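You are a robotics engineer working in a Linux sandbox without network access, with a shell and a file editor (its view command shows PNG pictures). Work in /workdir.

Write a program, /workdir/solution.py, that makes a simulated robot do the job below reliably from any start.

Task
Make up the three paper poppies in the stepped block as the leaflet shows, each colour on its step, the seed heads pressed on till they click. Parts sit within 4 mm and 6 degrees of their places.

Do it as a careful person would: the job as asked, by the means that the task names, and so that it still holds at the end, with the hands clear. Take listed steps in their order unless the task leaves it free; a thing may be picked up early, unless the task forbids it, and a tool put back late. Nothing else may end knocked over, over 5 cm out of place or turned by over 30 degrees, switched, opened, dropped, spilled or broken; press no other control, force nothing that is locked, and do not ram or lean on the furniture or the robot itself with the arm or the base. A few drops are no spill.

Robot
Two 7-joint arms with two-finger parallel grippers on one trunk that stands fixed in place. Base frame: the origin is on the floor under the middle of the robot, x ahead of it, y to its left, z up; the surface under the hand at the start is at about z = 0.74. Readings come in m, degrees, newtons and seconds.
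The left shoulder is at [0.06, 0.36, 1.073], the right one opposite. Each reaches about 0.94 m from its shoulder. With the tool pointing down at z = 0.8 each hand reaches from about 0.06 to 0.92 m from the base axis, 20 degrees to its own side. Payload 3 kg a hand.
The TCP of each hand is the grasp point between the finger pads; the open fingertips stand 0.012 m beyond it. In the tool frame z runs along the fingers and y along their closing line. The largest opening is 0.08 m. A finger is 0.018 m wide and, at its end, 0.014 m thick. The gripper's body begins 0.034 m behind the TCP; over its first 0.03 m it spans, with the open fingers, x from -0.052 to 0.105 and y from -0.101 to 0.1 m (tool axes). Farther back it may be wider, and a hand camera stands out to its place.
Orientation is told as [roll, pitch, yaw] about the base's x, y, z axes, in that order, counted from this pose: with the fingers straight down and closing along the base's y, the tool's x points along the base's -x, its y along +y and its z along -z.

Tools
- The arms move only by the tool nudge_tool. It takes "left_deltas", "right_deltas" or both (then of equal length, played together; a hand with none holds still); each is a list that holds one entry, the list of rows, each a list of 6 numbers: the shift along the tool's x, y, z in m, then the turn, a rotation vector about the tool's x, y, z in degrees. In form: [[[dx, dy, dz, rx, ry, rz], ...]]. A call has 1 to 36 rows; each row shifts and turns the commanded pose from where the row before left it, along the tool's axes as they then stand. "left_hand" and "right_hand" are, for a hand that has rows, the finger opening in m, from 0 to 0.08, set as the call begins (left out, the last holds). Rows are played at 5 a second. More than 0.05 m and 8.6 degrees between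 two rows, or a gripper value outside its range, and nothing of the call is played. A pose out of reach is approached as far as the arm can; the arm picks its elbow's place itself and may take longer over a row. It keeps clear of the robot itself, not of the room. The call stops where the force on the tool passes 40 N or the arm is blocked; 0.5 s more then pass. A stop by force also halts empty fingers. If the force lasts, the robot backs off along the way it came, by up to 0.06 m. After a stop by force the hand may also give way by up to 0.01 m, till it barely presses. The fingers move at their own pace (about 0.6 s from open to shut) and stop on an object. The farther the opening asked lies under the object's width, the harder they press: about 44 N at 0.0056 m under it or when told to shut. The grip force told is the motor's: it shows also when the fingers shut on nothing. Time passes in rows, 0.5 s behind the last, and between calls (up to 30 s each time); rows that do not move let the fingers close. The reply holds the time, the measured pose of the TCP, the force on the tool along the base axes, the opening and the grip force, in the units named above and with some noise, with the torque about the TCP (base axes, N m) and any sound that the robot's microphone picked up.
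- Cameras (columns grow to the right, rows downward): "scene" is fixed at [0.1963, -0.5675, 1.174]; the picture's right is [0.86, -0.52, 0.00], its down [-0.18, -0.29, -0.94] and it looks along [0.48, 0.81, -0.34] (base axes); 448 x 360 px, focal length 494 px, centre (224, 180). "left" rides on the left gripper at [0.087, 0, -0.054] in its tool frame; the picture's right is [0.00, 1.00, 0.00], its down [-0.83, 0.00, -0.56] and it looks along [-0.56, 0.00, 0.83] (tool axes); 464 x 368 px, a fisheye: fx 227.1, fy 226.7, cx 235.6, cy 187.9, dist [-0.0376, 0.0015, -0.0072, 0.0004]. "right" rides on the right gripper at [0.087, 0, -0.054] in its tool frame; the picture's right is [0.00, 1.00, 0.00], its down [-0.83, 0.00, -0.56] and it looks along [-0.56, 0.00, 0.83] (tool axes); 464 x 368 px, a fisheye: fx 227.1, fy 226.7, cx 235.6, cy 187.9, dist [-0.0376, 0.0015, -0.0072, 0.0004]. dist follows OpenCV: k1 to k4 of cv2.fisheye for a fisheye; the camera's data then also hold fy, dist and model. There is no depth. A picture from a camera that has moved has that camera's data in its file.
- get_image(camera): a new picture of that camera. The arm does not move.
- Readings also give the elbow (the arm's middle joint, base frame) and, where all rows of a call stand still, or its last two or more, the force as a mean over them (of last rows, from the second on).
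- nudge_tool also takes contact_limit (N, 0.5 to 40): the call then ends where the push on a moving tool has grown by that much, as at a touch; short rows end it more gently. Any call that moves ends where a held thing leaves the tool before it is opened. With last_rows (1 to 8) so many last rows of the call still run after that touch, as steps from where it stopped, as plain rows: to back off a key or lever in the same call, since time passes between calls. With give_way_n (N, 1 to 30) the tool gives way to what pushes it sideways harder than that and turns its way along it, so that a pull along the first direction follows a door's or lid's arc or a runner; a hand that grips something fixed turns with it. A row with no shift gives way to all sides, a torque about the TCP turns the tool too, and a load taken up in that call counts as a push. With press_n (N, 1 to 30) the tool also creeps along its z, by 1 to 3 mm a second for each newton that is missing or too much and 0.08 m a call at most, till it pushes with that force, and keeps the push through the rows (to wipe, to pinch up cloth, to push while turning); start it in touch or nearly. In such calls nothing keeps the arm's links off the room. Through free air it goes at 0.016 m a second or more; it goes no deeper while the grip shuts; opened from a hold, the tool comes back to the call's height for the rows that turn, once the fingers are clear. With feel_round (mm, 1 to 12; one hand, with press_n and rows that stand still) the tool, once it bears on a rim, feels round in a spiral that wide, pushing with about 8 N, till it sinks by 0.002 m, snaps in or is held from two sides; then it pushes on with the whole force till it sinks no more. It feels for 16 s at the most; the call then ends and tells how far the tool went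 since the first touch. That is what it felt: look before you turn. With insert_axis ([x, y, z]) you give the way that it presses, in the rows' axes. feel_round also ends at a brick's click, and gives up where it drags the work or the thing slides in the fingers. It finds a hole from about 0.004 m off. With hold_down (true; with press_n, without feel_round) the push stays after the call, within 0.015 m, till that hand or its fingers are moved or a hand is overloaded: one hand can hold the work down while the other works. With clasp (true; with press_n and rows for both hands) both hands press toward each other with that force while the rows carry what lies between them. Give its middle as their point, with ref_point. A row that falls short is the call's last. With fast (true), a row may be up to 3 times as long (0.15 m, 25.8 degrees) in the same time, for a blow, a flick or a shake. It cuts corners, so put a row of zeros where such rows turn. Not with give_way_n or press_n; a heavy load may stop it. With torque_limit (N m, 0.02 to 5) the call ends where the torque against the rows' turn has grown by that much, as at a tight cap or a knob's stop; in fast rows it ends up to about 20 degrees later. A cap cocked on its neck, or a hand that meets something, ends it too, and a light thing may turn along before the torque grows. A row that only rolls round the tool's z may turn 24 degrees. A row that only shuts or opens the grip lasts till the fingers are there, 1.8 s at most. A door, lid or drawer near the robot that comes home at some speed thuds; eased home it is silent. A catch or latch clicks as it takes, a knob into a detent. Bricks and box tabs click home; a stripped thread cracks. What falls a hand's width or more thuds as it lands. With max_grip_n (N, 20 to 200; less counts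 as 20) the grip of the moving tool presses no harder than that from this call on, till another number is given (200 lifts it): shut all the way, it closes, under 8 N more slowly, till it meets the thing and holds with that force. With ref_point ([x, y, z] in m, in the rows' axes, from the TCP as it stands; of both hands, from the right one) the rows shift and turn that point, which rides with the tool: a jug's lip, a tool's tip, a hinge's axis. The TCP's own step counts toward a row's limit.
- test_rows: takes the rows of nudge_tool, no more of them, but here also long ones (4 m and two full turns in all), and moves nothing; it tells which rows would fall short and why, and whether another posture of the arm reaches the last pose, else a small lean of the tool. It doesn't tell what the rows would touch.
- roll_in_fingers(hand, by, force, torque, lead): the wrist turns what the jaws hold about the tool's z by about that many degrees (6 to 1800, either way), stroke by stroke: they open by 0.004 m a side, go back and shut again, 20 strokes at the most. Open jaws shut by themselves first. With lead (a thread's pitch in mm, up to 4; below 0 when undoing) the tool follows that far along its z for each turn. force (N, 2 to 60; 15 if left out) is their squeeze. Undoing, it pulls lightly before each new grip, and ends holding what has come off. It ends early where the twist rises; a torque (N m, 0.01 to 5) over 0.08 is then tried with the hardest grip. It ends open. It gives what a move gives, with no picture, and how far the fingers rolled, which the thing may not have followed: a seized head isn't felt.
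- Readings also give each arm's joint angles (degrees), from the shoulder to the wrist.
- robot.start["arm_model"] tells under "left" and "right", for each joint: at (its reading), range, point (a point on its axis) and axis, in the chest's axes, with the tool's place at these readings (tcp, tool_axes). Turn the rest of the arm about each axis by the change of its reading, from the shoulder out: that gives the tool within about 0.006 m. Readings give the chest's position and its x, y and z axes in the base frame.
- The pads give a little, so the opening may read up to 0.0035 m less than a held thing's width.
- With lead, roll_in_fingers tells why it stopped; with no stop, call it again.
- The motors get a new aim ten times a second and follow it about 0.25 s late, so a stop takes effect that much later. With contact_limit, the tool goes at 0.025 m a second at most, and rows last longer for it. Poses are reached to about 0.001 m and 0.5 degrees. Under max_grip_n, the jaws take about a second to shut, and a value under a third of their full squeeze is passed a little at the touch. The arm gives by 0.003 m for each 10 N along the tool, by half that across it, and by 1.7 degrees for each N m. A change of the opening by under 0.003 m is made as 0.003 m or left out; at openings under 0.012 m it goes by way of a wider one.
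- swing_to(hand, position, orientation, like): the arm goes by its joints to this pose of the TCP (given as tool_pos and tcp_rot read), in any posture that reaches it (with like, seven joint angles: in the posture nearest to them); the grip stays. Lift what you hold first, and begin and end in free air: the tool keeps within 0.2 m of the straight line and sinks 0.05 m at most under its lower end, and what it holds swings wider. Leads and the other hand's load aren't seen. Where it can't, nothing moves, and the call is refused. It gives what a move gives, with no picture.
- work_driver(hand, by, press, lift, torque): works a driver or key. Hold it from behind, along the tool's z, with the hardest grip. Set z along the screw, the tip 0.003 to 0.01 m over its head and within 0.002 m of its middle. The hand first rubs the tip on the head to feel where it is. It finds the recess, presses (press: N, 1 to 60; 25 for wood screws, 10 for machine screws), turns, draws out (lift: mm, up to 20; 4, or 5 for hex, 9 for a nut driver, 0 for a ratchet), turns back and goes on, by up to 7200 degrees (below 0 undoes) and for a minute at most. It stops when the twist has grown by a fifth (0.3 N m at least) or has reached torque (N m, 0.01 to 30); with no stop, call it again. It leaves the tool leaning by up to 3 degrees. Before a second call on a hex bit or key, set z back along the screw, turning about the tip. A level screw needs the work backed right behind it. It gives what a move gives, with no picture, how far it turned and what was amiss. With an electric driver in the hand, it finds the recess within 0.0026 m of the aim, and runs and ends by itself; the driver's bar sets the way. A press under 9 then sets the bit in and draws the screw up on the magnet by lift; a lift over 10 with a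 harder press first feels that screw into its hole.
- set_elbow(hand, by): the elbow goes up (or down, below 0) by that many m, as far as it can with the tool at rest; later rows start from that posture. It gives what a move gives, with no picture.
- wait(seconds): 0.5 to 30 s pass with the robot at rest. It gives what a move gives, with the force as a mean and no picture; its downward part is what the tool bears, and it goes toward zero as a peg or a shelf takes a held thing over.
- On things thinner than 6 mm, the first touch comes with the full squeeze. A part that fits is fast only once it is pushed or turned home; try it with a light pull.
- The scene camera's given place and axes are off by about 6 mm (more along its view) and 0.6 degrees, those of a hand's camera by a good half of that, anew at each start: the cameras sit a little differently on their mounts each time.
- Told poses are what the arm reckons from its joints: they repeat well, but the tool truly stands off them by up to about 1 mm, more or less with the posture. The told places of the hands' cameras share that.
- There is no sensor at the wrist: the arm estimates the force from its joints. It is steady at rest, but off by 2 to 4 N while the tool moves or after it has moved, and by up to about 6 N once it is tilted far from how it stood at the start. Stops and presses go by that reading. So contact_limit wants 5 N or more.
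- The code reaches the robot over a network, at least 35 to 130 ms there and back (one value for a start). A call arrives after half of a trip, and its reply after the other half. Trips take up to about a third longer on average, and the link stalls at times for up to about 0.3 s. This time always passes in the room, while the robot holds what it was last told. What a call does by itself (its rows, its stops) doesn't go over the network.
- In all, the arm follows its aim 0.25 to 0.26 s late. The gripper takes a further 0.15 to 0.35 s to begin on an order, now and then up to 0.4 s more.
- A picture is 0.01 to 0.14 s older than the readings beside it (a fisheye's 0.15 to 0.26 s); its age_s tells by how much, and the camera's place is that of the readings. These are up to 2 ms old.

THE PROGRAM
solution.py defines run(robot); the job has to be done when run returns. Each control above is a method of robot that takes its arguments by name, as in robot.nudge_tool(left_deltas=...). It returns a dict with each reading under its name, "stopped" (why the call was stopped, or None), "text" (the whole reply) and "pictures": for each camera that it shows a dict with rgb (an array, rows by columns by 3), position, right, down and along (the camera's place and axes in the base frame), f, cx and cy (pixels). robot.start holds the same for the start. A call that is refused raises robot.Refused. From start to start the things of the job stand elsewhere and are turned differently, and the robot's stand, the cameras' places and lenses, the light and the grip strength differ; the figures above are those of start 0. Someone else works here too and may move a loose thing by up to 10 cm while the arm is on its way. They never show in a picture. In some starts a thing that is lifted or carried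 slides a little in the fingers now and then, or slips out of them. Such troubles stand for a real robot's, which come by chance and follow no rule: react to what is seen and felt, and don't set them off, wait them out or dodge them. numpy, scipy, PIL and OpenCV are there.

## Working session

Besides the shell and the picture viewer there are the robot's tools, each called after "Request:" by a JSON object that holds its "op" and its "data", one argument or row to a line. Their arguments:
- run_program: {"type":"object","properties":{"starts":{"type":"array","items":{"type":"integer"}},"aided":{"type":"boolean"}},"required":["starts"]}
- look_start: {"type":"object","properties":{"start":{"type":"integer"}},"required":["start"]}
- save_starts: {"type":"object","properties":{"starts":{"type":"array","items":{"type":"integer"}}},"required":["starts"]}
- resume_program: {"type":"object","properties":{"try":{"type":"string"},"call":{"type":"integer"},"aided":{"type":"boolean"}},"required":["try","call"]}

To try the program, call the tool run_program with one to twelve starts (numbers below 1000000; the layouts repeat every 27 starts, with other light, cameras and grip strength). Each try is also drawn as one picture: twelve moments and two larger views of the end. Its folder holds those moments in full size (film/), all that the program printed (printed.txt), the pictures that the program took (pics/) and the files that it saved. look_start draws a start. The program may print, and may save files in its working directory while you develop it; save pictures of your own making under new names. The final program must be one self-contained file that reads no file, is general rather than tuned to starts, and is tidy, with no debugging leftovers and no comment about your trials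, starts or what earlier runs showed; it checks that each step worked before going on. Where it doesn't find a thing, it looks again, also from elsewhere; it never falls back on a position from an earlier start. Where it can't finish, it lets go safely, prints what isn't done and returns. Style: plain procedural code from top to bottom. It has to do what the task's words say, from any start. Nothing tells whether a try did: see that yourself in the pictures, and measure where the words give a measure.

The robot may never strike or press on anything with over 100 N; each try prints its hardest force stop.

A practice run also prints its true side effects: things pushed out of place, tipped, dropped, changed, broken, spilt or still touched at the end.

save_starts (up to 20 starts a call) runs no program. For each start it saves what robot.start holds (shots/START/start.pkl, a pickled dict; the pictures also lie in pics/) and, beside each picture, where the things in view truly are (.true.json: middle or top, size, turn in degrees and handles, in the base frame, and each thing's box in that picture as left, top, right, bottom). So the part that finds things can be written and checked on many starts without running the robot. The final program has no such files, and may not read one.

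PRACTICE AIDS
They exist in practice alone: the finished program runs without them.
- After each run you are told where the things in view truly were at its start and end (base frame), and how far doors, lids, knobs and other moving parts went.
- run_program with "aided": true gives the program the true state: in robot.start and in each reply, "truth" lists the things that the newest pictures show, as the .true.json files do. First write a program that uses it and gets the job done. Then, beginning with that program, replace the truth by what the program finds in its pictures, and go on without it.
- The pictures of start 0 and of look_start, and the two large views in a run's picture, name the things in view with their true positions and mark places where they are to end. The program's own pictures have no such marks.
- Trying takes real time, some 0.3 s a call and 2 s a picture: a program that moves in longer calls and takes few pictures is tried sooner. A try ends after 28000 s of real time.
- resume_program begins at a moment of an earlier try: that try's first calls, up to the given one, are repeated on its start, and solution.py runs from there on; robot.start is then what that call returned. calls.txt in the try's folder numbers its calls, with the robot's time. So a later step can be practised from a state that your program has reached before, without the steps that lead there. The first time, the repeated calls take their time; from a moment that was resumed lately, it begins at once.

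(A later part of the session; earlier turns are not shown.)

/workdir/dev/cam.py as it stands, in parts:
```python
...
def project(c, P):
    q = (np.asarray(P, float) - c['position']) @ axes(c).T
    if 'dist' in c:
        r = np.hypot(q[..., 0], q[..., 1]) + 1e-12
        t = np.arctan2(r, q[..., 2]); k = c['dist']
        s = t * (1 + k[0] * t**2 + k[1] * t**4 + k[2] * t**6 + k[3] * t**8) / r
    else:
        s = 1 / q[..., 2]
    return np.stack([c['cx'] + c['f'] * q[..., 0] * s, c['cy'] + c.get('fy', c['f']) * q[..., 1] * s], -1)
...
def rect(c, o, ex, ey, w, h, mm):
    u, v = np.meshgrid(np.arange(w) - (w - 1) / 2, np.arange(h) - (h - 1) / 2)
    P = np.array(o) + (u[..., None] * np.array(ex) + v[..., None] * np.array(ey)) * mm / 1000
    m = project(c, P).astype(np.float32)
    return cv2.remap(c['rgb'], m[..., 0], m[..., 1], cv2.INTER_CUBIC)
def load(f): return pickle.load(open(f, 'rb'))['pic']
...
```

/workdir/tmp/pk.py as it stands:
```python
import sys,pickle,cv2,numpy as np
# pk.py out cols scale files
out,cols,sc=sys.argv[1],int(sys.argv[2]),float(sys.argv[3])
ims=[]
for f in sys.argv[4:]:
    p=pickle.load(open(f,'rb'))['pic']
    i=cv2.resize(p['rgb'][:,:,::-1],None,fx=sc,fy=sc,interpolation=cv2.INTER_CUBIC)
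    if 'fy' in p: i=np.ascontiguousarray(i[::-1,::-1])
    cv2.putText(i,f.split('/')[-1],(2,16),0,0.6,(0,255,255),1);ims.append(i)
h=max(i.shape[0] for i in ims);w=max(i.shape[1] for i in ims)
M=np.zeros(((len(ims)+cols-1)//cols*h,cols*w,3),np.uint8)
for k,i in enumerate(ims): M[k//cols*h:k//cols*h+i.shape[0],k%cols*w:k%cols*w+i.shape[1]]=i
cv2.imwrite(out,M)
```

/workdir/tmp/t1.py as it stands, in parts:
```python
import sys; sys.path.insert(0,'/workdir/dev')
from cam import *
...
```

View /workdir/tmp/z.png

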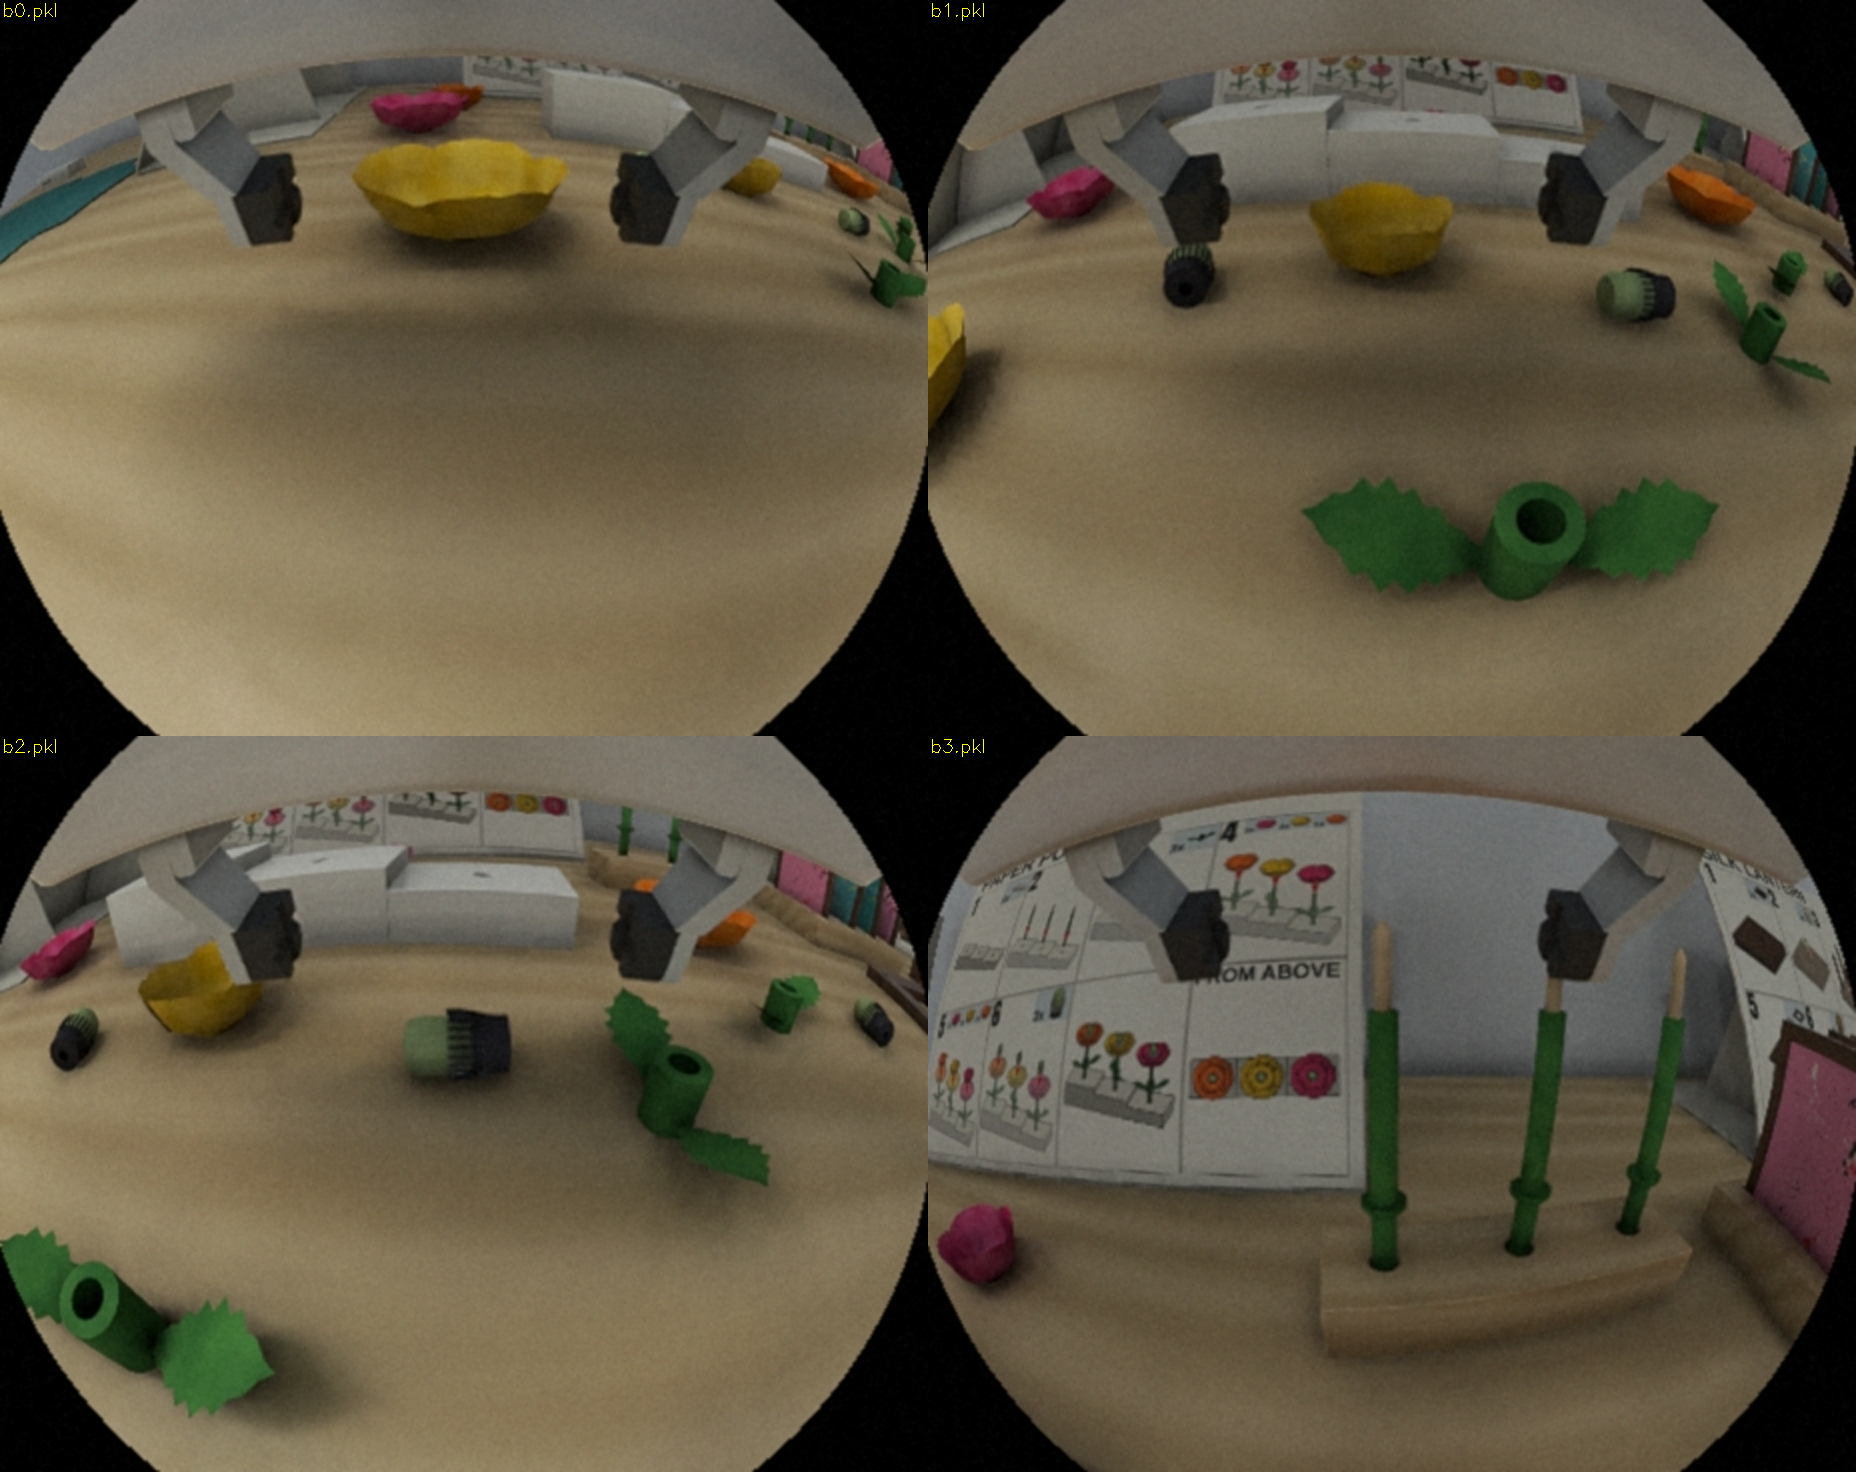

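```bash
cd /workdir; cat > tmp/t2.py <<'E'
import sys; sys.path.insert(0,'/workdir/dev')
from cam import *
b=[load(f'/workdir/runs/005_start0/b{i}.pkl') for i in range(5)]
def side(c,o,w,h,mm=0.2):
    d=np.array(o)-c['position']; d[2]=0; d/=np.linalg.norm(d)
    i=rect(c,o,[d[1],-d[0],0],[0,0,-1],w,h,mm)[:,:,::-1]
    i=np.clip(i*1.5,0,255).astype(np.uint8)
    for z in np.arange(0.74,0.9,0.01):
        v=int(round((h-1)/2+(o[2]-z)*1000/mm)); cv2.line(i,(0,v),(w//5,v),(0,0,255)); cv2.putText(i,'%.2f'%z,(0,v-2),0,.4,(0,0,255))
    for u in np.arange(-50,51,10): 
        x=int((w-1)/2+u/mm); cv2.line(i,(x,h-15),(x,h),(255,0,0))
    return i
A=side(b[3],[0.783,0.013,0.815],250,800)
B=np.vstack([side(b[0],[.441,.45,.755],550,270),side(b[1],[.538,.256,.755],550,270),side(b[2],[.505,.157,.749],550,260,.1)])
cv2.imwrite('/workdir/tmp/z.png',np.hstack([A,B]))
print([c['position'] for c in b])
E
python3 tmp/t2.py
cat > dev/lib0.py <<'E'
import numpy as np, cv2, pickle
from scipy.spatial.transform import Rotation as Rot
DOWN = np.diag([-1.0, 1.0, -1.0])
S = {}; AIM = {}
def rot(roll=0, pitch=0, yaw=0):
    return Rot.from_euler('xyz', [roll, pitch, yaw], degrees=True).as_matrix() @ DOWN
def note(r):
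    for k, v in r.items():
        S[k] = v
    return r
def pose(h):
    return np.array(S[h + '_tool_pos'], float), rot(*S[h + '_tcp_rot'])
def rows_to(p0, R0, p1, R1, step=0.045, turn=8.0):
    rv = Rot.from_matrix(R0.T @ R1).as_rotvec(degrees=True)
    n = max(1, int(np.ceil(max(np.linalg.norm(p1 - p0) / step, np.linalg.norm(rv) / turn))))
    rows = []
    for i in range(n):
        Ri = R0 @ Rot.from_rotvec(rv * i / n, degrees=True).as_matrix()
        rows.append([float(v) for v in np.r_[Ri.T @ (p1 - p0) / n, rv / n]])
    return rows
def go(robot, h, p, R=None, hand=None, step=0.045, turn=8.0, still=0, **kw):
    p0, R0 = AIM.get(h) or pose(h)
    R = R0 if R is None else R
    p = np.array(p, float)
    rows = rows_to(p0, R0, p, R, step, turn) + [[0.0] * 6] * still
    if hand is not None: kw[h + '_hand'] = hand
    for i in range(0, len(rows), 36):
        r = note(robot.nudge_tool(**{h + '_deltas': [rows[i:i + 36]]}, **kw))
        if r['stopped']: break
    p1, R1 = pose(h)
    AIM[h] = None if (r['stopped'] or 'press_n' in kw or np.linalg.norm(p1-p) > 0.004) else (p, R)
    print('go', h[0], np.round(p, 4), 'err', np.round((p1 - p) * 1000, 1), round(np.degrees(Rot.from_matrix(R1.T @ R).magnitude()), 2), 'F', r[h + '_contact_force'], 'op', r[h + '_opening'], r[h + '_finger_force'], r['stopped'] or '', extra(r) or '')
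    return r
def extra(r):
    return [l for l in r['text'].split('\n') if not l.startswith(('left_', 'right_', 'chest', 'time_s', 'pictures', 'left joints', 'right joints'))]
def grip(robot, h, w, n=4, **kw):
    r = note(robot.nudge_tool(**{h + '_deltas': [[[0.0] * 6] * n], h + '_hand': w}, **kw))
    print('grip', h[0], w, 'F', r[h + '_contact_force'], 'op', r[h + '_opening'], r[h + '_finger_force'], r['stopped'] or '', extra(r) or '')
    return r
CAM = np.array([0.087, 0, -0.054]); ALONG = np.array([-0.563, 0, 0.826])
def view_pose(target, R, d):
    return np.array(target) - R @ (CAM + ALONG * d)
def snap(robot, cam, name=None, near=None):
    r = robot.get_image(camera=cam)
    p = r['pictures'][cam]
    if name:
        pickle.dump({'pic': p, 'truth': r.get('truth'), 'state': {k: v for k, v in S.items() if k not in ('pictures',)}}, open(name + '.pkl', 'wb'))
    if near is not None:
        for t in r['truth']:
            if np.hypot(t['centre'][0]-near[0], t['centre'][1]-near[1]) < 0.03: print('    ', name, t['name'], t['centre'], t['yaw'], t['tilt'], t['foot_top_z'])
    return p
E
cat > dev/e3.py <<'E'
def run(robot):
    note(robot.start)
    h='left'
    go(robot,'right',[0.45,-0.35,1.05],rot())
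    # large cup by the hub
    c=np.array([0.441,0.45]); R=rot()
    go(robot,h,[*c,0.80],R,hand=0.026)
    snap(robot,h,'c0',c)
    go(robot,h,[*c,0.75],R,step=0.004,contact_limit=5)
    snap(robot,h,'c1',c)
    grip(robot,h,0.0,n=8,max_grip_n=20)
    snap(robot,h,'c2',c)
    go(robot,h,[*c,0.80],R,step=0.01)
    snap(robot,h,'c3',c)
    go(robot,h,[*c,0.75],R,step=0.004,contact_limit=5)
    grip(robot,h,0.026)
    go(robot,h,[*c,0.83],R,step=0.01)
    # small cup from outside
    c=np.array([0.538,0.256])
    go(robot,h,[*c,0.85],R,hand=0.075)
    go(robot,h,[*c,0.769],R,step=0.01,contact_limit=5)
    grip(robot,h,0.0,n=8,max_grip_n=20)
    snap(robot,h,'c4',c)
    go(robot,h,[*c,0.82],R,step=0.01)
    snap(robot,h,'c5',c)
    go(robot,h,[*c,0.769],R,step=0.01,contact_limit=5)
    grip(robot,h,0.075)
    go(robot,h,[*c,0.85],R)
    snap(robot,h,'c6',c)
E
cat dev/lib0.py dev/e3.py > solution.py
```

```text
[array([0.2731, 0.4498, 0.8141]), array([0.3727, 0.2565, 0.8294]), array([0.3939, 0.1567, 0.8235]), array([0.6597, 0.0133, 0.8784]), array([0.6584, 0.0509, 0.9236])]
```

View /workdir/tmp/z.png

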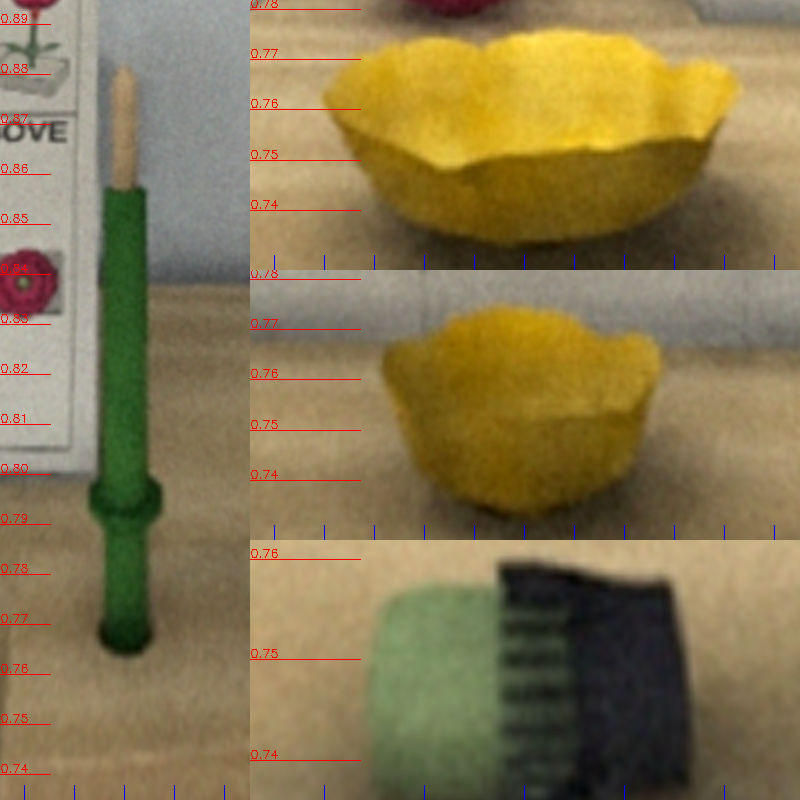

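Request:
{"op": "run_program", "data": {
  "starts": [0],
  "aided": true
}}

```text
start 0: the program ran to its end; ended at 35 s after 22 calls; force stops 0; side effects: none; picture: runs/006_start0/film.png
truly, at the start (base frame, m): stepped block middle [0.649, 0.236, 0.767], turned -93.0 degrees; poppy stem middle [0.783, 0.013, 0.814], turned -85.0 degrees; leaf collar middle [0.482, 0.094, 0.751], turned -173.0 degrees; large orange petal cup middle [0.643, 0.011, 0.754], turned 101.0 degrees; small orange petal cup middle [0.758, 0.451, 0.753], turned -163.0 degrees; poppy stem middle [0.787, -0.038, 0.814], turned -85.0 degrees; leaf collar middle [0.545, 0.006, 0.751], turned 119.0 degrees; large yellow petal cup middle [0.441, 0.45, 0.754], turned 124.0 degrees; small yellow petal cup middle [0.538, 0.256, 0.753], turned 4.0 degrees; poppy stem middle [0.792, -0.09, 0.814], turned -85.0 degrees; leaf collar middle [0.408, 0.226, 0.751], turned 86.0 degrees; large pink petal cup middle [0.647, 0.482, 0.754], turned 48.0 degrees; small pink petal cup middle [0.766, 0.222, 0.753], turned -37.0 degrees; seed head middle [0.523, 0.334, 0.749], turned 15.0 degrees; seed head middle [0.505, 0.157, 0.749], turned 93.0 degrees; seed head middle [0.551, -0.087, 0.749], turned -5.0 degrees
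truly, at the end (base frame, m): stepped block middle [0.649, 0.236, 0.767], turned -93.0 degrees; poppy stem middle [0.783, 0.013, 0.814], turned -85.0 degrees; leaf collar middle [0.482, 0.094, 0.751], turned -173.0 degrees; large orange petal cup middle [0.643, 0.011, 0.754], turned 101.0 degrees; small orange petal cup middle [0.758, 0.451, 0.753], turned -163.0 degrees; poppy stem middle [0.787, -0.038, 0.814], turned -85.0 degrees; leaf collar middle [0.545, 0.006, 0.751], turned 119.0 degrees; large yellow petal cup middle [0.423, 0.372, 0.754], turned 126.0 degrees; small yellow petal cup middle [0.538, 0.255, 0.753], turned 3.0 degrees; poppy stem middle [0.792, -0.09, 0.814], turned -85.0 degrees; leaf collar middle [0.408, 0.226, 0.751], turned 86.0 degrees; large pink petal cup middle [0.647, 0.482, 0.754], turned 48.0 degrees; small pink petal cup middle [0.766, 0.222, 0.753], turned -37.0 degrees; seed head middle [0.523, 0.334, 0.749], turned 15.0 degrees; seed head middle [0.505, 0.157, 0.749], turned 93.0 degrees; seed head middle [0.551, -0.087, 0.749], turned -5.0 degrees
go r [ 0.45 -0.35  1.05] err [ 0.1 -0.5 -0.6] 0.25 F [1.2, 0.1, -0.2] op 0.0799 0.0  
go l [0.441 0.45  0.8  ] err [ 0.1 -0.4  0.9] 0.14 F [-0.5, -2.3, 1.0] op 0.0257 0.1  
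go l [0.441 0.45  0.75 ] err [ 0.4 -0.6  2.3] 0.14 F [-4.7, -2.6, 6.3] op 0.0257 0.2 stopped in row 13 (left hand): the force on the tool changed by as much as was asked; the commanded pose now lies on the row's line, as far along as the tool got ["stopped in row 13 (left hand): the force on the tool changed by as much as was asked; the commanded pose now lies on the row's line, as far along as the tool got"]
grip l 0.0 F [-1.9, -1.7, -0.2] op 0.0 34.1  
go l [0.441 0.45  0.8  ] err [-0.2  0.   0.3] 0.17 F [-1.3, -1.9, 1.7] op 0.0 34.5  
go l [0.441 0.45  0.75 ] err [-0.6  0.4  2.4] 0.3 F [0.5, -2.1, 1.0] op 0.0 34.4 stopped in row 13 (left hand): the force on the tool changed by as much as was asked; the commanded pose now lies on the row's line, as far along as the tool got ["stopped in row 13 (left hand): the force on the tool changed by as much as was asked; the commanded pose now lies on the row's line, as far along as the tool got"]
grip l 0.026 F [0.4, -2.3, 1.3] op 0.0259 0.1  
go l [0.441 0.45  0.83 ] err [ 0.7 -0.5  0. ] 0.17 F [-1.9, -1.8, -0.7] op 0.0259 0.0  
go l [0.538 0.256 0.85 ] err [ 1.2 -0.3 -0.2] 0.47 F [0.6, -2.2, 0.8] op 0.0749 0.0  
go l [0.538 0.256 0.769] err [ 0.7 -0.4 -0.7] 0.24 F [0.3, -1.9, -0.1] op 0.0749 0.1  
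grip l 0.0 F [0.3, -1.5, -0.3] op 0.048 17.1  
     c4 small yellow petal cup [0.538, 0.256, 0.754] 4.0 0 [0.74, 0.767]
go l [0.538 0.256 0.82 ] err [ 1.1 -0.6 -0.8] 0.24 F [-2.0, -1.2, 0.1] op 0.048 17.4  
     c5 small yellow petal cup [0.538, 0.255, 0.804] 4.0 0 [0.791, 0.818]
go l [0.538 0.256 0.769] err [ 1.1 -0.4 -0.5] 0.24 F [-2.4, -3.1, 0.6] op 0.048 17.5  
grip l 0.075 F [-2.2, -3.0, 0.8] op 0.0749 0.0  
go l [0.538 0.256 0.85 ] err [ 1.  -0.6 -0.6] 0.22 F [-2.0, -1.6, 1.4] op 0.0749 0.0  
     c6 small yellow petal cup [0.538, 0.255, 0.753] 3.0 0 [0.74, 0.767]
```

```bash
cd /workdir; python3 tmp/pk.py tmp/z.png 4 1 runs/006_start0/c[0145].pkl; python3 -c "
import pickle
for n in 'c0 c1 c2'.split():
    print([(t['centre'],t['yaw']) for t in pickle.load(open(f'runs/006_start0/{n}.pkl','rb'))['truth'] if t['name']=='large yellow petal cup'])"
```

```text
[([0.427, 0.392, 0.754], 126.0)]
[([0.423, 0.372, 0.754], 126.0)]
[([0.423, 0.372, 0.754], 126.0)]
```

View /workdir/tmp/z.png

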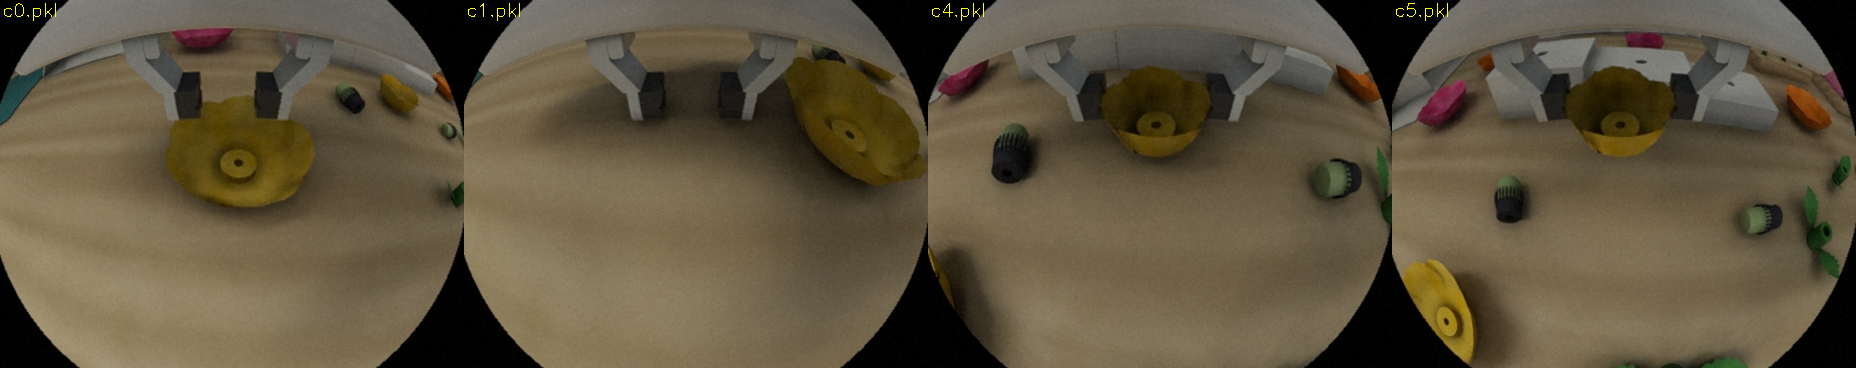

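```bash
cd /workdir; python3 - <<'E'
s=open('dev/lib0.py').read()
s=s.replace("r['stopped'] or '', extra(r) or '')","(r['stopped'] or '')[:60], extra(r) or '')").replace("'left joints', 'right joints'))]","'left joints', 'right joints', 'stopped in'))]")
s+='''
def where(robot, name, near, cam='left'):
    T=[t for t in robot.get_image(camera=cam)['truth'] if t['name']==name]
    t=min(T,key=lambda t:np.hypot(t['centre'][0]-near[0],t['centre'][1]-near[1]))
    print('    ', t['name'], t['centre'], t['yaw'], t['tilt'], t['foot_top_z'])
    return np.array(t['centre'][:2]), t['yaw']
'''
open('dev/lib0.py','w').write(s)
E
cat > dev/e3.py <<'E'
def run(robot):
    note(robot.start)
    h='left'
    go(robot,'right',[0.45,-0.35,1.05],rot())
    c=np.array([0.441,0.45]); R=rot()
    go(robot,h,[*c,0.82],R,hand=0.026,still=5)
    c,y=where(robot,'large yellow petal cup',c)
    go(robot,h,[*c,0.78],R)
    go(robot,h,[*c,0.75],R,step=0.004,contact_limit=5)
    snap(robot,h,'c1',c)
    grip(robot,h,0.0,n=8,max_grip_n=20)
    snap(robot,h,'c2',c)
    go(robot,h,[*c,0.80],R,step=0.01)
    snap(robot,h,'c3',c)
    go(robot,h,[*c,0.75],R,step=0.004,contact_limit=5)
    grip(robot,h,0.026)
    go(robot,h,[*c,0.80],R,step=0.01)
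    c,y=where(robot,'large yellow petal cup',c)
    for yaw in (0,18):
        R=rot(0,0,yaw)
        go(robot,h,[*c,0.79],R,hand=0.08)
        go(robot,h,[*c,0.765],R,step=0.003,contact_limit=5)
        snap(robot,h,'c4%d'%yaw,c)
        grip(robot,h,0.0,n=8,max_grip_n=20)
        go(robot,h,[*c,0.80],R,step=0.01)
        snap(robot,h,'c5%d'%yaw,c)
        go(robot,h,[*c,0.765],R,step=0.01,contact_limit=5)
        grip(robot,h,0.08)
        go(robot,h,[*c,0.80],R,step=0.01)
        c,y=where(robot,'large yellow petal cup',c)
E
cat dev/lib0.py dev/e3.py > solution.py
```

```text
(no output)
```

Request:
{"op": "run_program", "data": {
  "starts": [0],
  "aided": true
}}

```text
start 0: the program ran to its end; ended at 50 s after 34 calls; force stops 2, the hardest at 87 N; side effects: poppy outer1 is still touched; picture: runs/007_start0/film.png
truly, at the start (base frame, m): stepped block middle [0.649, 0.236, 0.767], turned -93.0 degrees; poppy stem middle [0.783, 0.013, 0.814], turned -85.0 degrees; leaf collar middle [0.482, 0.094, 0.751], turned -173.0 degrees; large orange petal cup middle [0.643, 0.011, 0.754], turned 101.0 degrees; small orange petal cup middle [0.758, 0.451, 0.753], turned -163.0 degrees; poppy stem middle [0.787, -0.038, 0.814], turned -85.0 degrees; leaf collar middle [0.545, 0.006, 0.751], turned 119.0 degrees; large yellow petal cup middle [0.441, 0.45, 0.754], turned 124.0 degrees; small yellow petal cup middle [0.538, 0.256, 0.753], turned 4.0 degrees; poppy stem middle [0.792, -0.09, 0.814], turned -85.0 degrees; leaf collar middle [0.408, 0.226, 0.751], turned 86.0 degrees; large pink petal cup middle [0.647, 0.482, 0.754], turned 48.0 degrees; small pink petal cup middle [0.766, 0.222, 0.753], turned -37.0 degrees; seed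 head middle [0.523, 0.334, 0.749], turned 15.0 degrees; seed head middle [0.505, 0.157, 0.749], turned 93.0 degrees; seed head middle [0.551, -0.087, 0.749], turned -5.0 degrees
truly, at the end (base frame, m): stepped block middle [0.649, 0.236, 0.767], turned -93.0 degrees; poppy stem middle [0.783, 0.013, 0.814], turned -85.0 degrees; leaf collar middle [0.482, 0.094, 0.751], turned -173.0 degrees; large orange petal cup middle [0.643, 0.011, 0.754], turned 101.0 degrees; small orange petal cup middle [0.758, 0.451, 0.753], turned -163.0 degrees; poppy stem middle [0.787, -0.038, 0.814], turned -85.0 degrees; leaf collar middle [0.545, 0.006, 0.751], turned 119.0 degrees; large yellow petal cup middle [0.435, 0.45, 0.791], turned 144.0 degrees; small yellow petal cup middle [0.538, 0.256, 0.753], turned 4.0 degrees; poppy stem middle [0.792, -0.09, 0.814], turned -85.0 degrees; leaf collar middle [0.408, 0.226, 0.751], turned 86.0 degrees; large pink petal cup middle [0.647, 0.482, 0.754], turned 48.0 degrees; small pink petal cup middle [0.766, 0.222, 0.753], turned -37.0 degrees; seed head middle [0.523, 0.334, 0.749], turned 15.0 degrees; seed head middle [0.505, 0.157, 0.749], turned 93.0 degrees; seed head middle [0.551, -0.087, 0.749], turned -5.0 degrees
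c3 large yellow petal cup [0.441, 0.449, 0.754] 124.0 0 [0.74, 0.769]
go l [0.441 0.45  0.75 ] err [ 0.2  0.7 10.4] 0.32 F [-1.7, -1.3, 1.5] op 0.0 34.3 stopped in row 12 (left hand): the force on the tool changed 
grip l 0.026 F [-3.0, -1.9, 10.4] op 0.0259 0.0  
go l [0.441 0.45  0.8  ] err [-0.7 -0.6 -4.1] 0.33 F [-1.2, -2.3, 1.8] op 0.0257 0.1  
     large yellow petal cup [0.439, 0.449, 0.786] 125.0 0 [0.772, 0.801]
go l [0.439 0.449 0.79 ] err [0.2 0.7 0.5] 0.51 F [0.0, -1.8, 1.6] op 0.0334 0.0  
go l [0.439 0.449 0.765] err [0.  0.7 0.2] 0.41 F [-0.2, -2.0, 2.1] op 0.0341 0.0  
     c40 large yellow petal cup [0.438, 0.449, 0.755] 125.0 0 [0.74, 0.77]
grip l 0.0 F [-0.1, -3.1, 0.8] op 0.0154 0.0 stopped in row 1 (left hand): the force on the tool passed i ['stops so far: 1, the hardest at 87 N']
go l [0.439 0.449 0.8  ] err [-0.4  1.1  1.3] 0.45 F [0.6, -0.3, -0.7] op 0.0 1.7  ['stops so far: 1, the hardest at 87 N']
     c50 large yellow petal cup [0.438, 0.45, 0.754] 125.0 0 [0.74, 0.769]
go l [0.439 0.449 0.765] err [0.1 1.3 1.1] 0.54 F [-0.1, -0.2, 3.3] op 0.0 1.4  ['stops so far: 1, the hardest at 87 N']
grip l 0.08 F [-0.1, -0.2, 3.2] op 0.036 0.2  ['stops so far: 1, the hardest at 87 N']
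go l [0.439 0.449 0.8  ] err [-0.5  1.   1.4] 0.45 F [-0.1, -3.1, -0.3] op 0.0362 0.0  ['stops so far: 1, the hardest at 87 N']
     large yellow petal cup [0.438, 0.45, 0.791] 125.0 1 [0.776, 0.806]
go l [0.438 0.45  0.79 ] err [0.  1.  1.6] 0.51 F [-0.5, -1.9, 0.8] op 0.0365 0.1  ['stops so far: 1, the hardest at 87 N']
go l [0.438 0.45  0.765] err [0.3 0.7 1.4] 0.62 F [1.0, -1.5, -0.3] op 0.0367 0.1  ['stops so far: 1, the hardest at 87 N']
     c418 large yellow petal cup [0.437, 0.45, 0.756] 143.0 1 [0.741, 0.771]
grip l 0.0 F [-0.1, -3.0, -1.6] op 0.0218 0.2 stopped in row 1 (left hand): the force on the tool passed i ['stops so far: 2, the hardest at 87 N']
go l [0.438 0.45  0.8  ] err [0.3 0.8 1.7] 0.76 F [-0.8, -0.3, 1.9] op 0.0 29.8  ['stops so far: 2, the hardest at 87 N']
     c518 large yellow petal cup [0.436, 0.451, 0.754] 144.0 0 [0.74, 0.769]
go l [0.438 0.45  0.765] err [0.6 1.  1.4] 0.76 F [-1.4, -2.3, 0.5] op 0.0 29.3  ['stops so far: 2, the hardest at 87 N']
grip l 0.08 F [-1.3, -2.2, 0.6] op 0.0362 0.0  ['stops so far: 2, the hardest at 87 N']
go l [0.438 0.45  0.8  ] err [0.  0.8 1.6] 0.81 F [-1.2, -0.6, -0.3] op 0.0365 0.1  ['stops so far: 2, the hardest at 87 N']
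     large yellow petal cup [0.435, 0.45, 0.791] 144.0 1 [0.776, 0.807]
```

```bash
cd /workdir; head -12 runs/007_start0/printed.txt | cut -c1-170; python3 tmp/pk.py tmp/z.png 3 1.4 runs/007_start0/c{1,2,40}.pkl
```

```text
go r [ 0.45 -0.35  1.05] err [-0.1  0.1 -0.1] 0.25 F [1.1, 0.1, 0.2] op 0.0799 0.0  
go l [0.441 0.45  0.82 ] err [-0.3 -0.6 -0.2] 0.24 F [-0.1, -0.8, 2.1] op 0.0257 0.2  
     large yellow petal cup [0.441, 0.45, 0.754] 124.0 0 [0.74, 0.769]
go l [0.441 0.45  0.78 ] err [ 0.7 -0.1  0.4] 0.24 F [-1.3, -2.5, 1.7] op 0.0257 0.0  
go l [0.441 0.45  0.75 ] err [ 0.  -0.7 14.6] 0.24 F [-0.5, -3.1, 0.8] op 0.0257 0.0 stopped in row 6 (left hand): the force on the tool changed  
     c1 large yellow petal cup [0.441, 0.449, 0.755] 124.0 0 [0.74, 0.769]
grip l 0.0 F [-0.2, -3.2, 0.5] op 0.0 34.0  
     c2 large yellow petal cup [0.441, 0.449, 0.754] 124.0 0 [0.74, 0.769]
go l [0.441 0.45  0.8  ] err [0.1 0.4 0.7] 0.33 F [0.0, -1.7, 2.2] op 0.0 34.0  
     c3 large yellow petal cup [0.441, 0.449, 0.754] 124.0 0 [0.74, 0.769]
go l [0.441 0.45  0.75 ] err [ 0.2  0.7 10.4] 0.32 F [-1.7, -1.3, 1.5] op 0.0 34.3 stopped in row 12 (left hand): the force on the tool changed 
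grip l 0.026 F [-3.0, -1.9, 10.4] op 0.0259 0.0  
```

View /workdir/tmp/z.png

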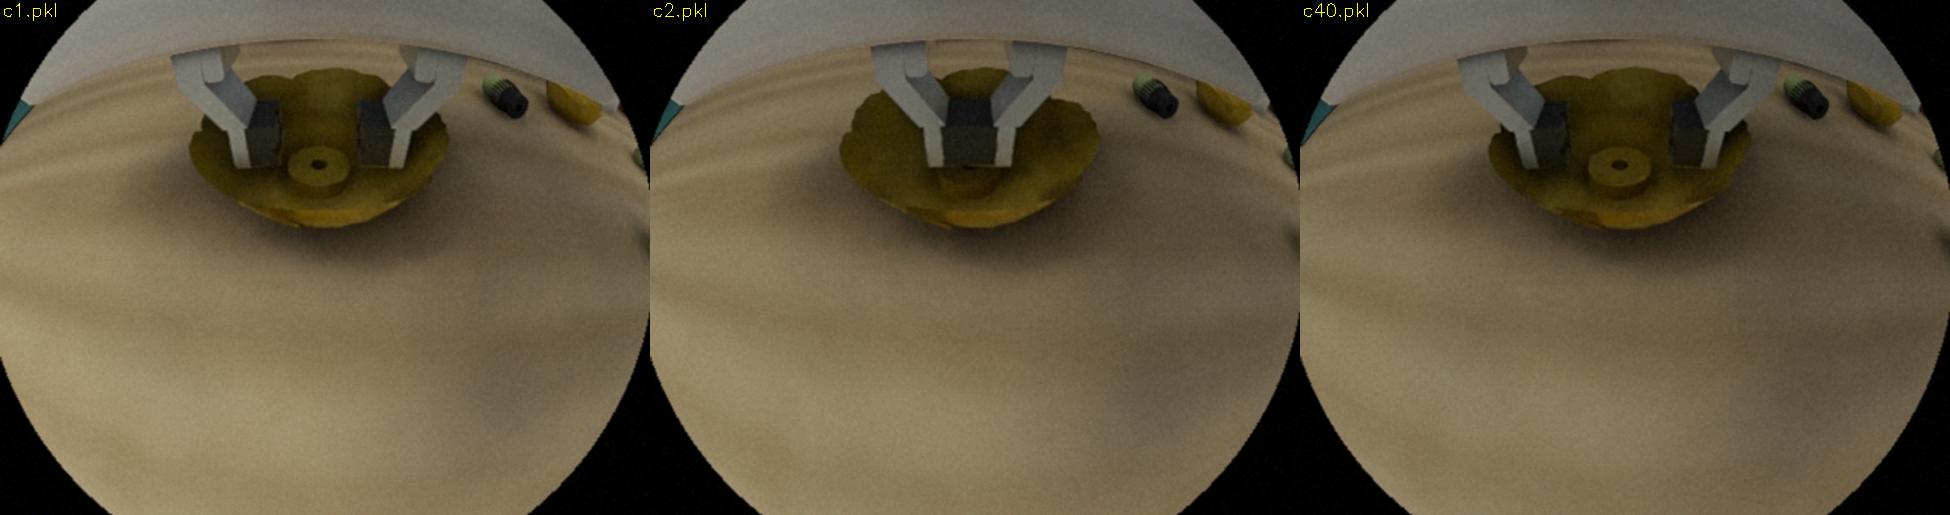

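```bash
cd /workdir
cat > dev/e3.py <<'E'
def run(robot):
    note(robot.start)
    h='left'
    go(robot,'right',[0.45,-0.35,1.05],rot())
    c=np.array([0.441,0.45]); R=rot()
    go(robot,h,[*c,0.82],R,hand=0.08,still=5)
    c,y=where(robot,'large yellow petal cup',c)
    for yaw,z in ((0,0.765),(18,0.772),(36,0.76)):
        R=rot(0,0,yaw)
        go(robot,h,[*c,0.79],R,hand=0.08)
        c,y=where(robot,'large yellow petal cup',c)
        r=go(robot,h,[*c,z],R,step=0.003,contact_limit=5)
        snap(robot,h,'c4%d'%yaw,c)
        if r['stopped']: 
            go(robot,h,[*c,0.80],R,step=0.01); continue
        grip(robot,h,0.0,n=8,max_grip_n=20)
        go(robot,h,[*c,0.80],R,step=0.01)
        snap(robot,h,'c5%d'%yaw,c)
        go(robot,h,[*c,z],R,step=0.01,contact_limit=5)
        grip(robot,h,0.08)
        go(robot,h,[*c,0.80],R,step=0.01)
        c,y=where(robot,'large yellow petal cup',c)
    go(robot,h,[*c,0.95],rot())
    s=np.array([0.783,0.013]); R=rot(0,-20,0)
    go(robot,h,[*s,0.93],R,hand=0.03)
    go(robot,h,[*s,0.853],R,step=0.01,contact_limit=5)
    grip(robot,h,0.0,n=8,max_grip_n=30)
    snap(robot,h,'d0',s)
    go(robot,h,[*s,0.93],R,step=0.01)
    snap(robot,h,'d1',s)
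    b=np.array([0.649,0.236])+0.094*np.array([np.cos(np.radians(87)),np.sin(np.radians(87))])
    go(robot,h,[*s,0.96],R)
    go(robot,h,[*b,0.96],R)
    go(robot,h,[*b,0.906],R,still=2)
    snap(robot,h,'d2',b)
    go(robot,h,[*b,0.84],R,step=0.003,contact_limit=8)
    snap(robot,h,'d3',b)
    grip(robot,h,0.03)
    go(robot,h,[*b,0.95],R,step=0.02)
    snap(robot,h,'d4',b)
E
cat dev/lib0.py dev/e3.py > solution.py
```

```text
(no output)
```

Request:
{"op": "run_program", "data": {
  "starts": [0],
  "aided": true
}}

```text
start 0: the program ran to its end; ended at 55 s after 40 calls; force stops 0; side effects: none; picture: runs/008_start0/film.png
truly, at the start (base frame, m): stepped block middle [0.649, 0.236, 0.767], turned -93.0 degrees; poppy stem middle [0.783, 0.013, 0.814], turned -85.0 degrees; leaf collar middle [0.482, 0.094, 0.751], turned -173.0 degrees; large orange petal cup middle [0.643, 0.011, 0.754], turned 101.0 degrees; small orange petal cup middle [0.758, 0.451, 0.753], turned -163.0 degrees; poppy stem middle [0.787, -0.038, 0.814], turned -85.0 degrees; leaf collar middle [0.545, 0.006, 0.751], turned 119.0 degrees; large yellow petal cup middle [0.441, 0.45, 0.754], turned 124.0 degrees; small yellow petal cup middle [0.538, 0.256, 0.753], turned 4.0 degrees; poppy stem middle [0.792, -0.09, 0.814], turned -85.0 degrees; leaf collar middle [0.408, 0.226, 0.751], turned 86.0 degrees; large pink petal cup middle [0.647, 0.482, 0.754], turned 48.0 degrees; small pink petal cup middle [0.766, 0.222, 0.753], turned -37.0 degrees; seed head middle [0.523, 0.334, 0.749], turned 15.0 degrees; seed head middle [0.505, 0.157, 0.749], turned 93.0 degrees; seed head middle [0.551, -0.087, 0.749], turned -5.0 degrees
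truly, at the end (base frame, m): stepped block middle [0.649, 0.236, 0.767], turned -93.0 degrees; poppy stem middle [0.654, 0.33, 0.839], turned -84.0 degrees; leaf collar middle [0.482, 0.094, 0.751], turned -173.0 degrees; large orange petal cup middle [0.643, 0.011, 0.754], turned 101.0 degrees; small orange petal cup middle [0.758, 0.451, 0.753], turned -163.0 degrees; poppy stem middle [0.787, -0.038, 0.814], turned -85.0 degrees; leaf collar middle [0.545, 0.006, 0.751], turned 119.0 degrees; large yellow petal cup middle [0.437, 0.454, 0.754], turned 126.0 degrees; small yellow petal cup middle [0.538, 0.256, 0.753], turned 4.0 degrees; poppy stem middle [0.792, -0.09, 0.814], turned -85.0 degrees; leaf collar middle [0.408, 0.226, 0.751], turned 86.0 degrees; large pink petal cup middle [0.647, 0.482, 0.754], turned 48.0 degrees; small pink petal cup middle [0.766, 0.222, 0.753], turned -37.0 degrees; seed head middle [0.523, 0.334, 0.749], turned 15.0 degrees; seed head middle [0.505, 0.157, 0.749], turned 93.0 degrees; seed head middle [0.551, -0.087, 0.749], turned -5.0 degrees
0.441, 0.45, 0.754] 125.0 0 [0.74, 0.769]
go l [0.441 0.45  0.772] err [ 0.1  0.2 -0.6] 0.2 F [0.9, -0.9, 2.2] op 0.0799 0.0  
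     c418 large yellow petal cup [0.44, 0.449, 0.757] 126.0 18 [0.726, 0.788]
grip l 0.0 F [-0.8, 0.2, 7.8] op 0.0084 21.0  
go l [0.441 0.45  0.8  ] err [-0.5  0.  -1.5] 0.1 F [0.6, -1.0, 0.8] op 0.0043 18.5  
     c518 large yellow petal cup [0.445, 0.427, 0.775] 131.0 41 [0.73, 0.82]
go l [0.441 0.45  0.772] err [-0.9  0.2 13.8] 0.14 F [1.0, -2.3, 1.3] op 0.0043 19.4 stopped in row 3 (left hand): the force on the tool changed  
grip l 0.08 F [0.7, -1.8, 0.9] op 0.0797 0.0  
go l [0.441 0.45  0.8  ] err [-0.1  0.3  0.4] 0.22 F [-0.6, -1.1, 0.0] op 0.0797 0.2  
     large yellow petal cup [0.438, 0.453, 0.754] 126.0 0 [0.74, 0.769]
go l [0.438 0.453 0.79 ] err [-0.1  0.1  0.4] 0.44 F [-2.0, -1.4, 1.8] op 0.0797 0.1  
     large yellow petal cup [0.438, 0.453, 0.754] 126.0 0 [0.74, 0.769]
go l [0.438 0.453 0.76 ] err [ 0.1  0.5 20.4] 0.37 F [1.1, -0.9, 2.7] op 0.0797 0.0 stopped in row 6 (left hand): the force on the tool changed  
     c436 large yellow petal cup [0.437, 0.454, 0.754] 126.0 0 [0.74, 0.769]
go l [0.438 0.453 0.8  ] err [-0.2 -0.2  0.2] 0.37 F [0.5, -1.1, 1.2] op 0.0797 0.1  
go l [0.438 0.453 0.95 ] err [ 0.2 -0.2 -0.4] 0.6 F [0.6, -0.7, -1.8] op 0.0797 0.0  
go l [0.783 0.013 0.93 ] err [-0.2  1.   0. ] 0.22 F [-0.2, -1.9, -0.8] op 0.0317 0.1  
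go l [0.783 0.013 0.853] err [-0.7 -0.3  0.6] 0.22 F [-0.4, -0.9, -0.1] op 0.0317 0.1  
grip l 0.0 F [-0.4, -0.8, -0.1] op 0.0079 31.8  
     d0 poppy stem [0.783, 0.013, 0.815] -85.0 0 [0.746, 0.883]
go l [0.783 0.013 0.93 ] err [-1.  -0.3  0.3] 0.22 F [0.1, -1.5, 1.0] op 0.0079 31.5  
     d1 poppy stem [0.782, 0.013, 0.891] -85.0 0 [0.823, 0.96]
go l [0.783 0.013 0.96 ] err [-0.9  0.   0.1] 0.2 F [-0.8, 0.6, 1.5] op 0.0079 31.4  
go l [0.6539 0.3299 0.96  ] err [-0.3  0.  -0.4] 0.35 F [-1.2, -1.9, -3.3] op 0.0079 31.5  
go l [0.6539 0.3299 0.906 ] err [-0.5  0.3 -0.5] 0.22 F [0.0, -1.0, 2.2] op 0.0079 31.8  
     d2 poppy stem [0.654, 0.33, 0.866] -85.0 0 [0.798, 0.935]
go l [0.6539 0.3299 0.84  ] err [ 0.2  0.4 37.7] 0.27 F [-0.5, -1.5, 1.0] op 0.0079 31.9 stopped in row 13 (left hand): the force on the tool changed 
     d3 poppy stem [0.654, 0.33, 0.839] -84.0 0 [0.77, 0.907]
grip l 0.03 F [-1.1, 0.0, 2.1] op 0.03 0.0  
go l [0.6539 0.3299 0.95  ] err [-0.3  0.6 -0.4] 0.22 F [-0.9, -0.8, 1.5] op 0.03 0.1  
     d4 poppy stem [0.654, 0.33, 0.839] -84.0 0 [0.77, 0.907]
```

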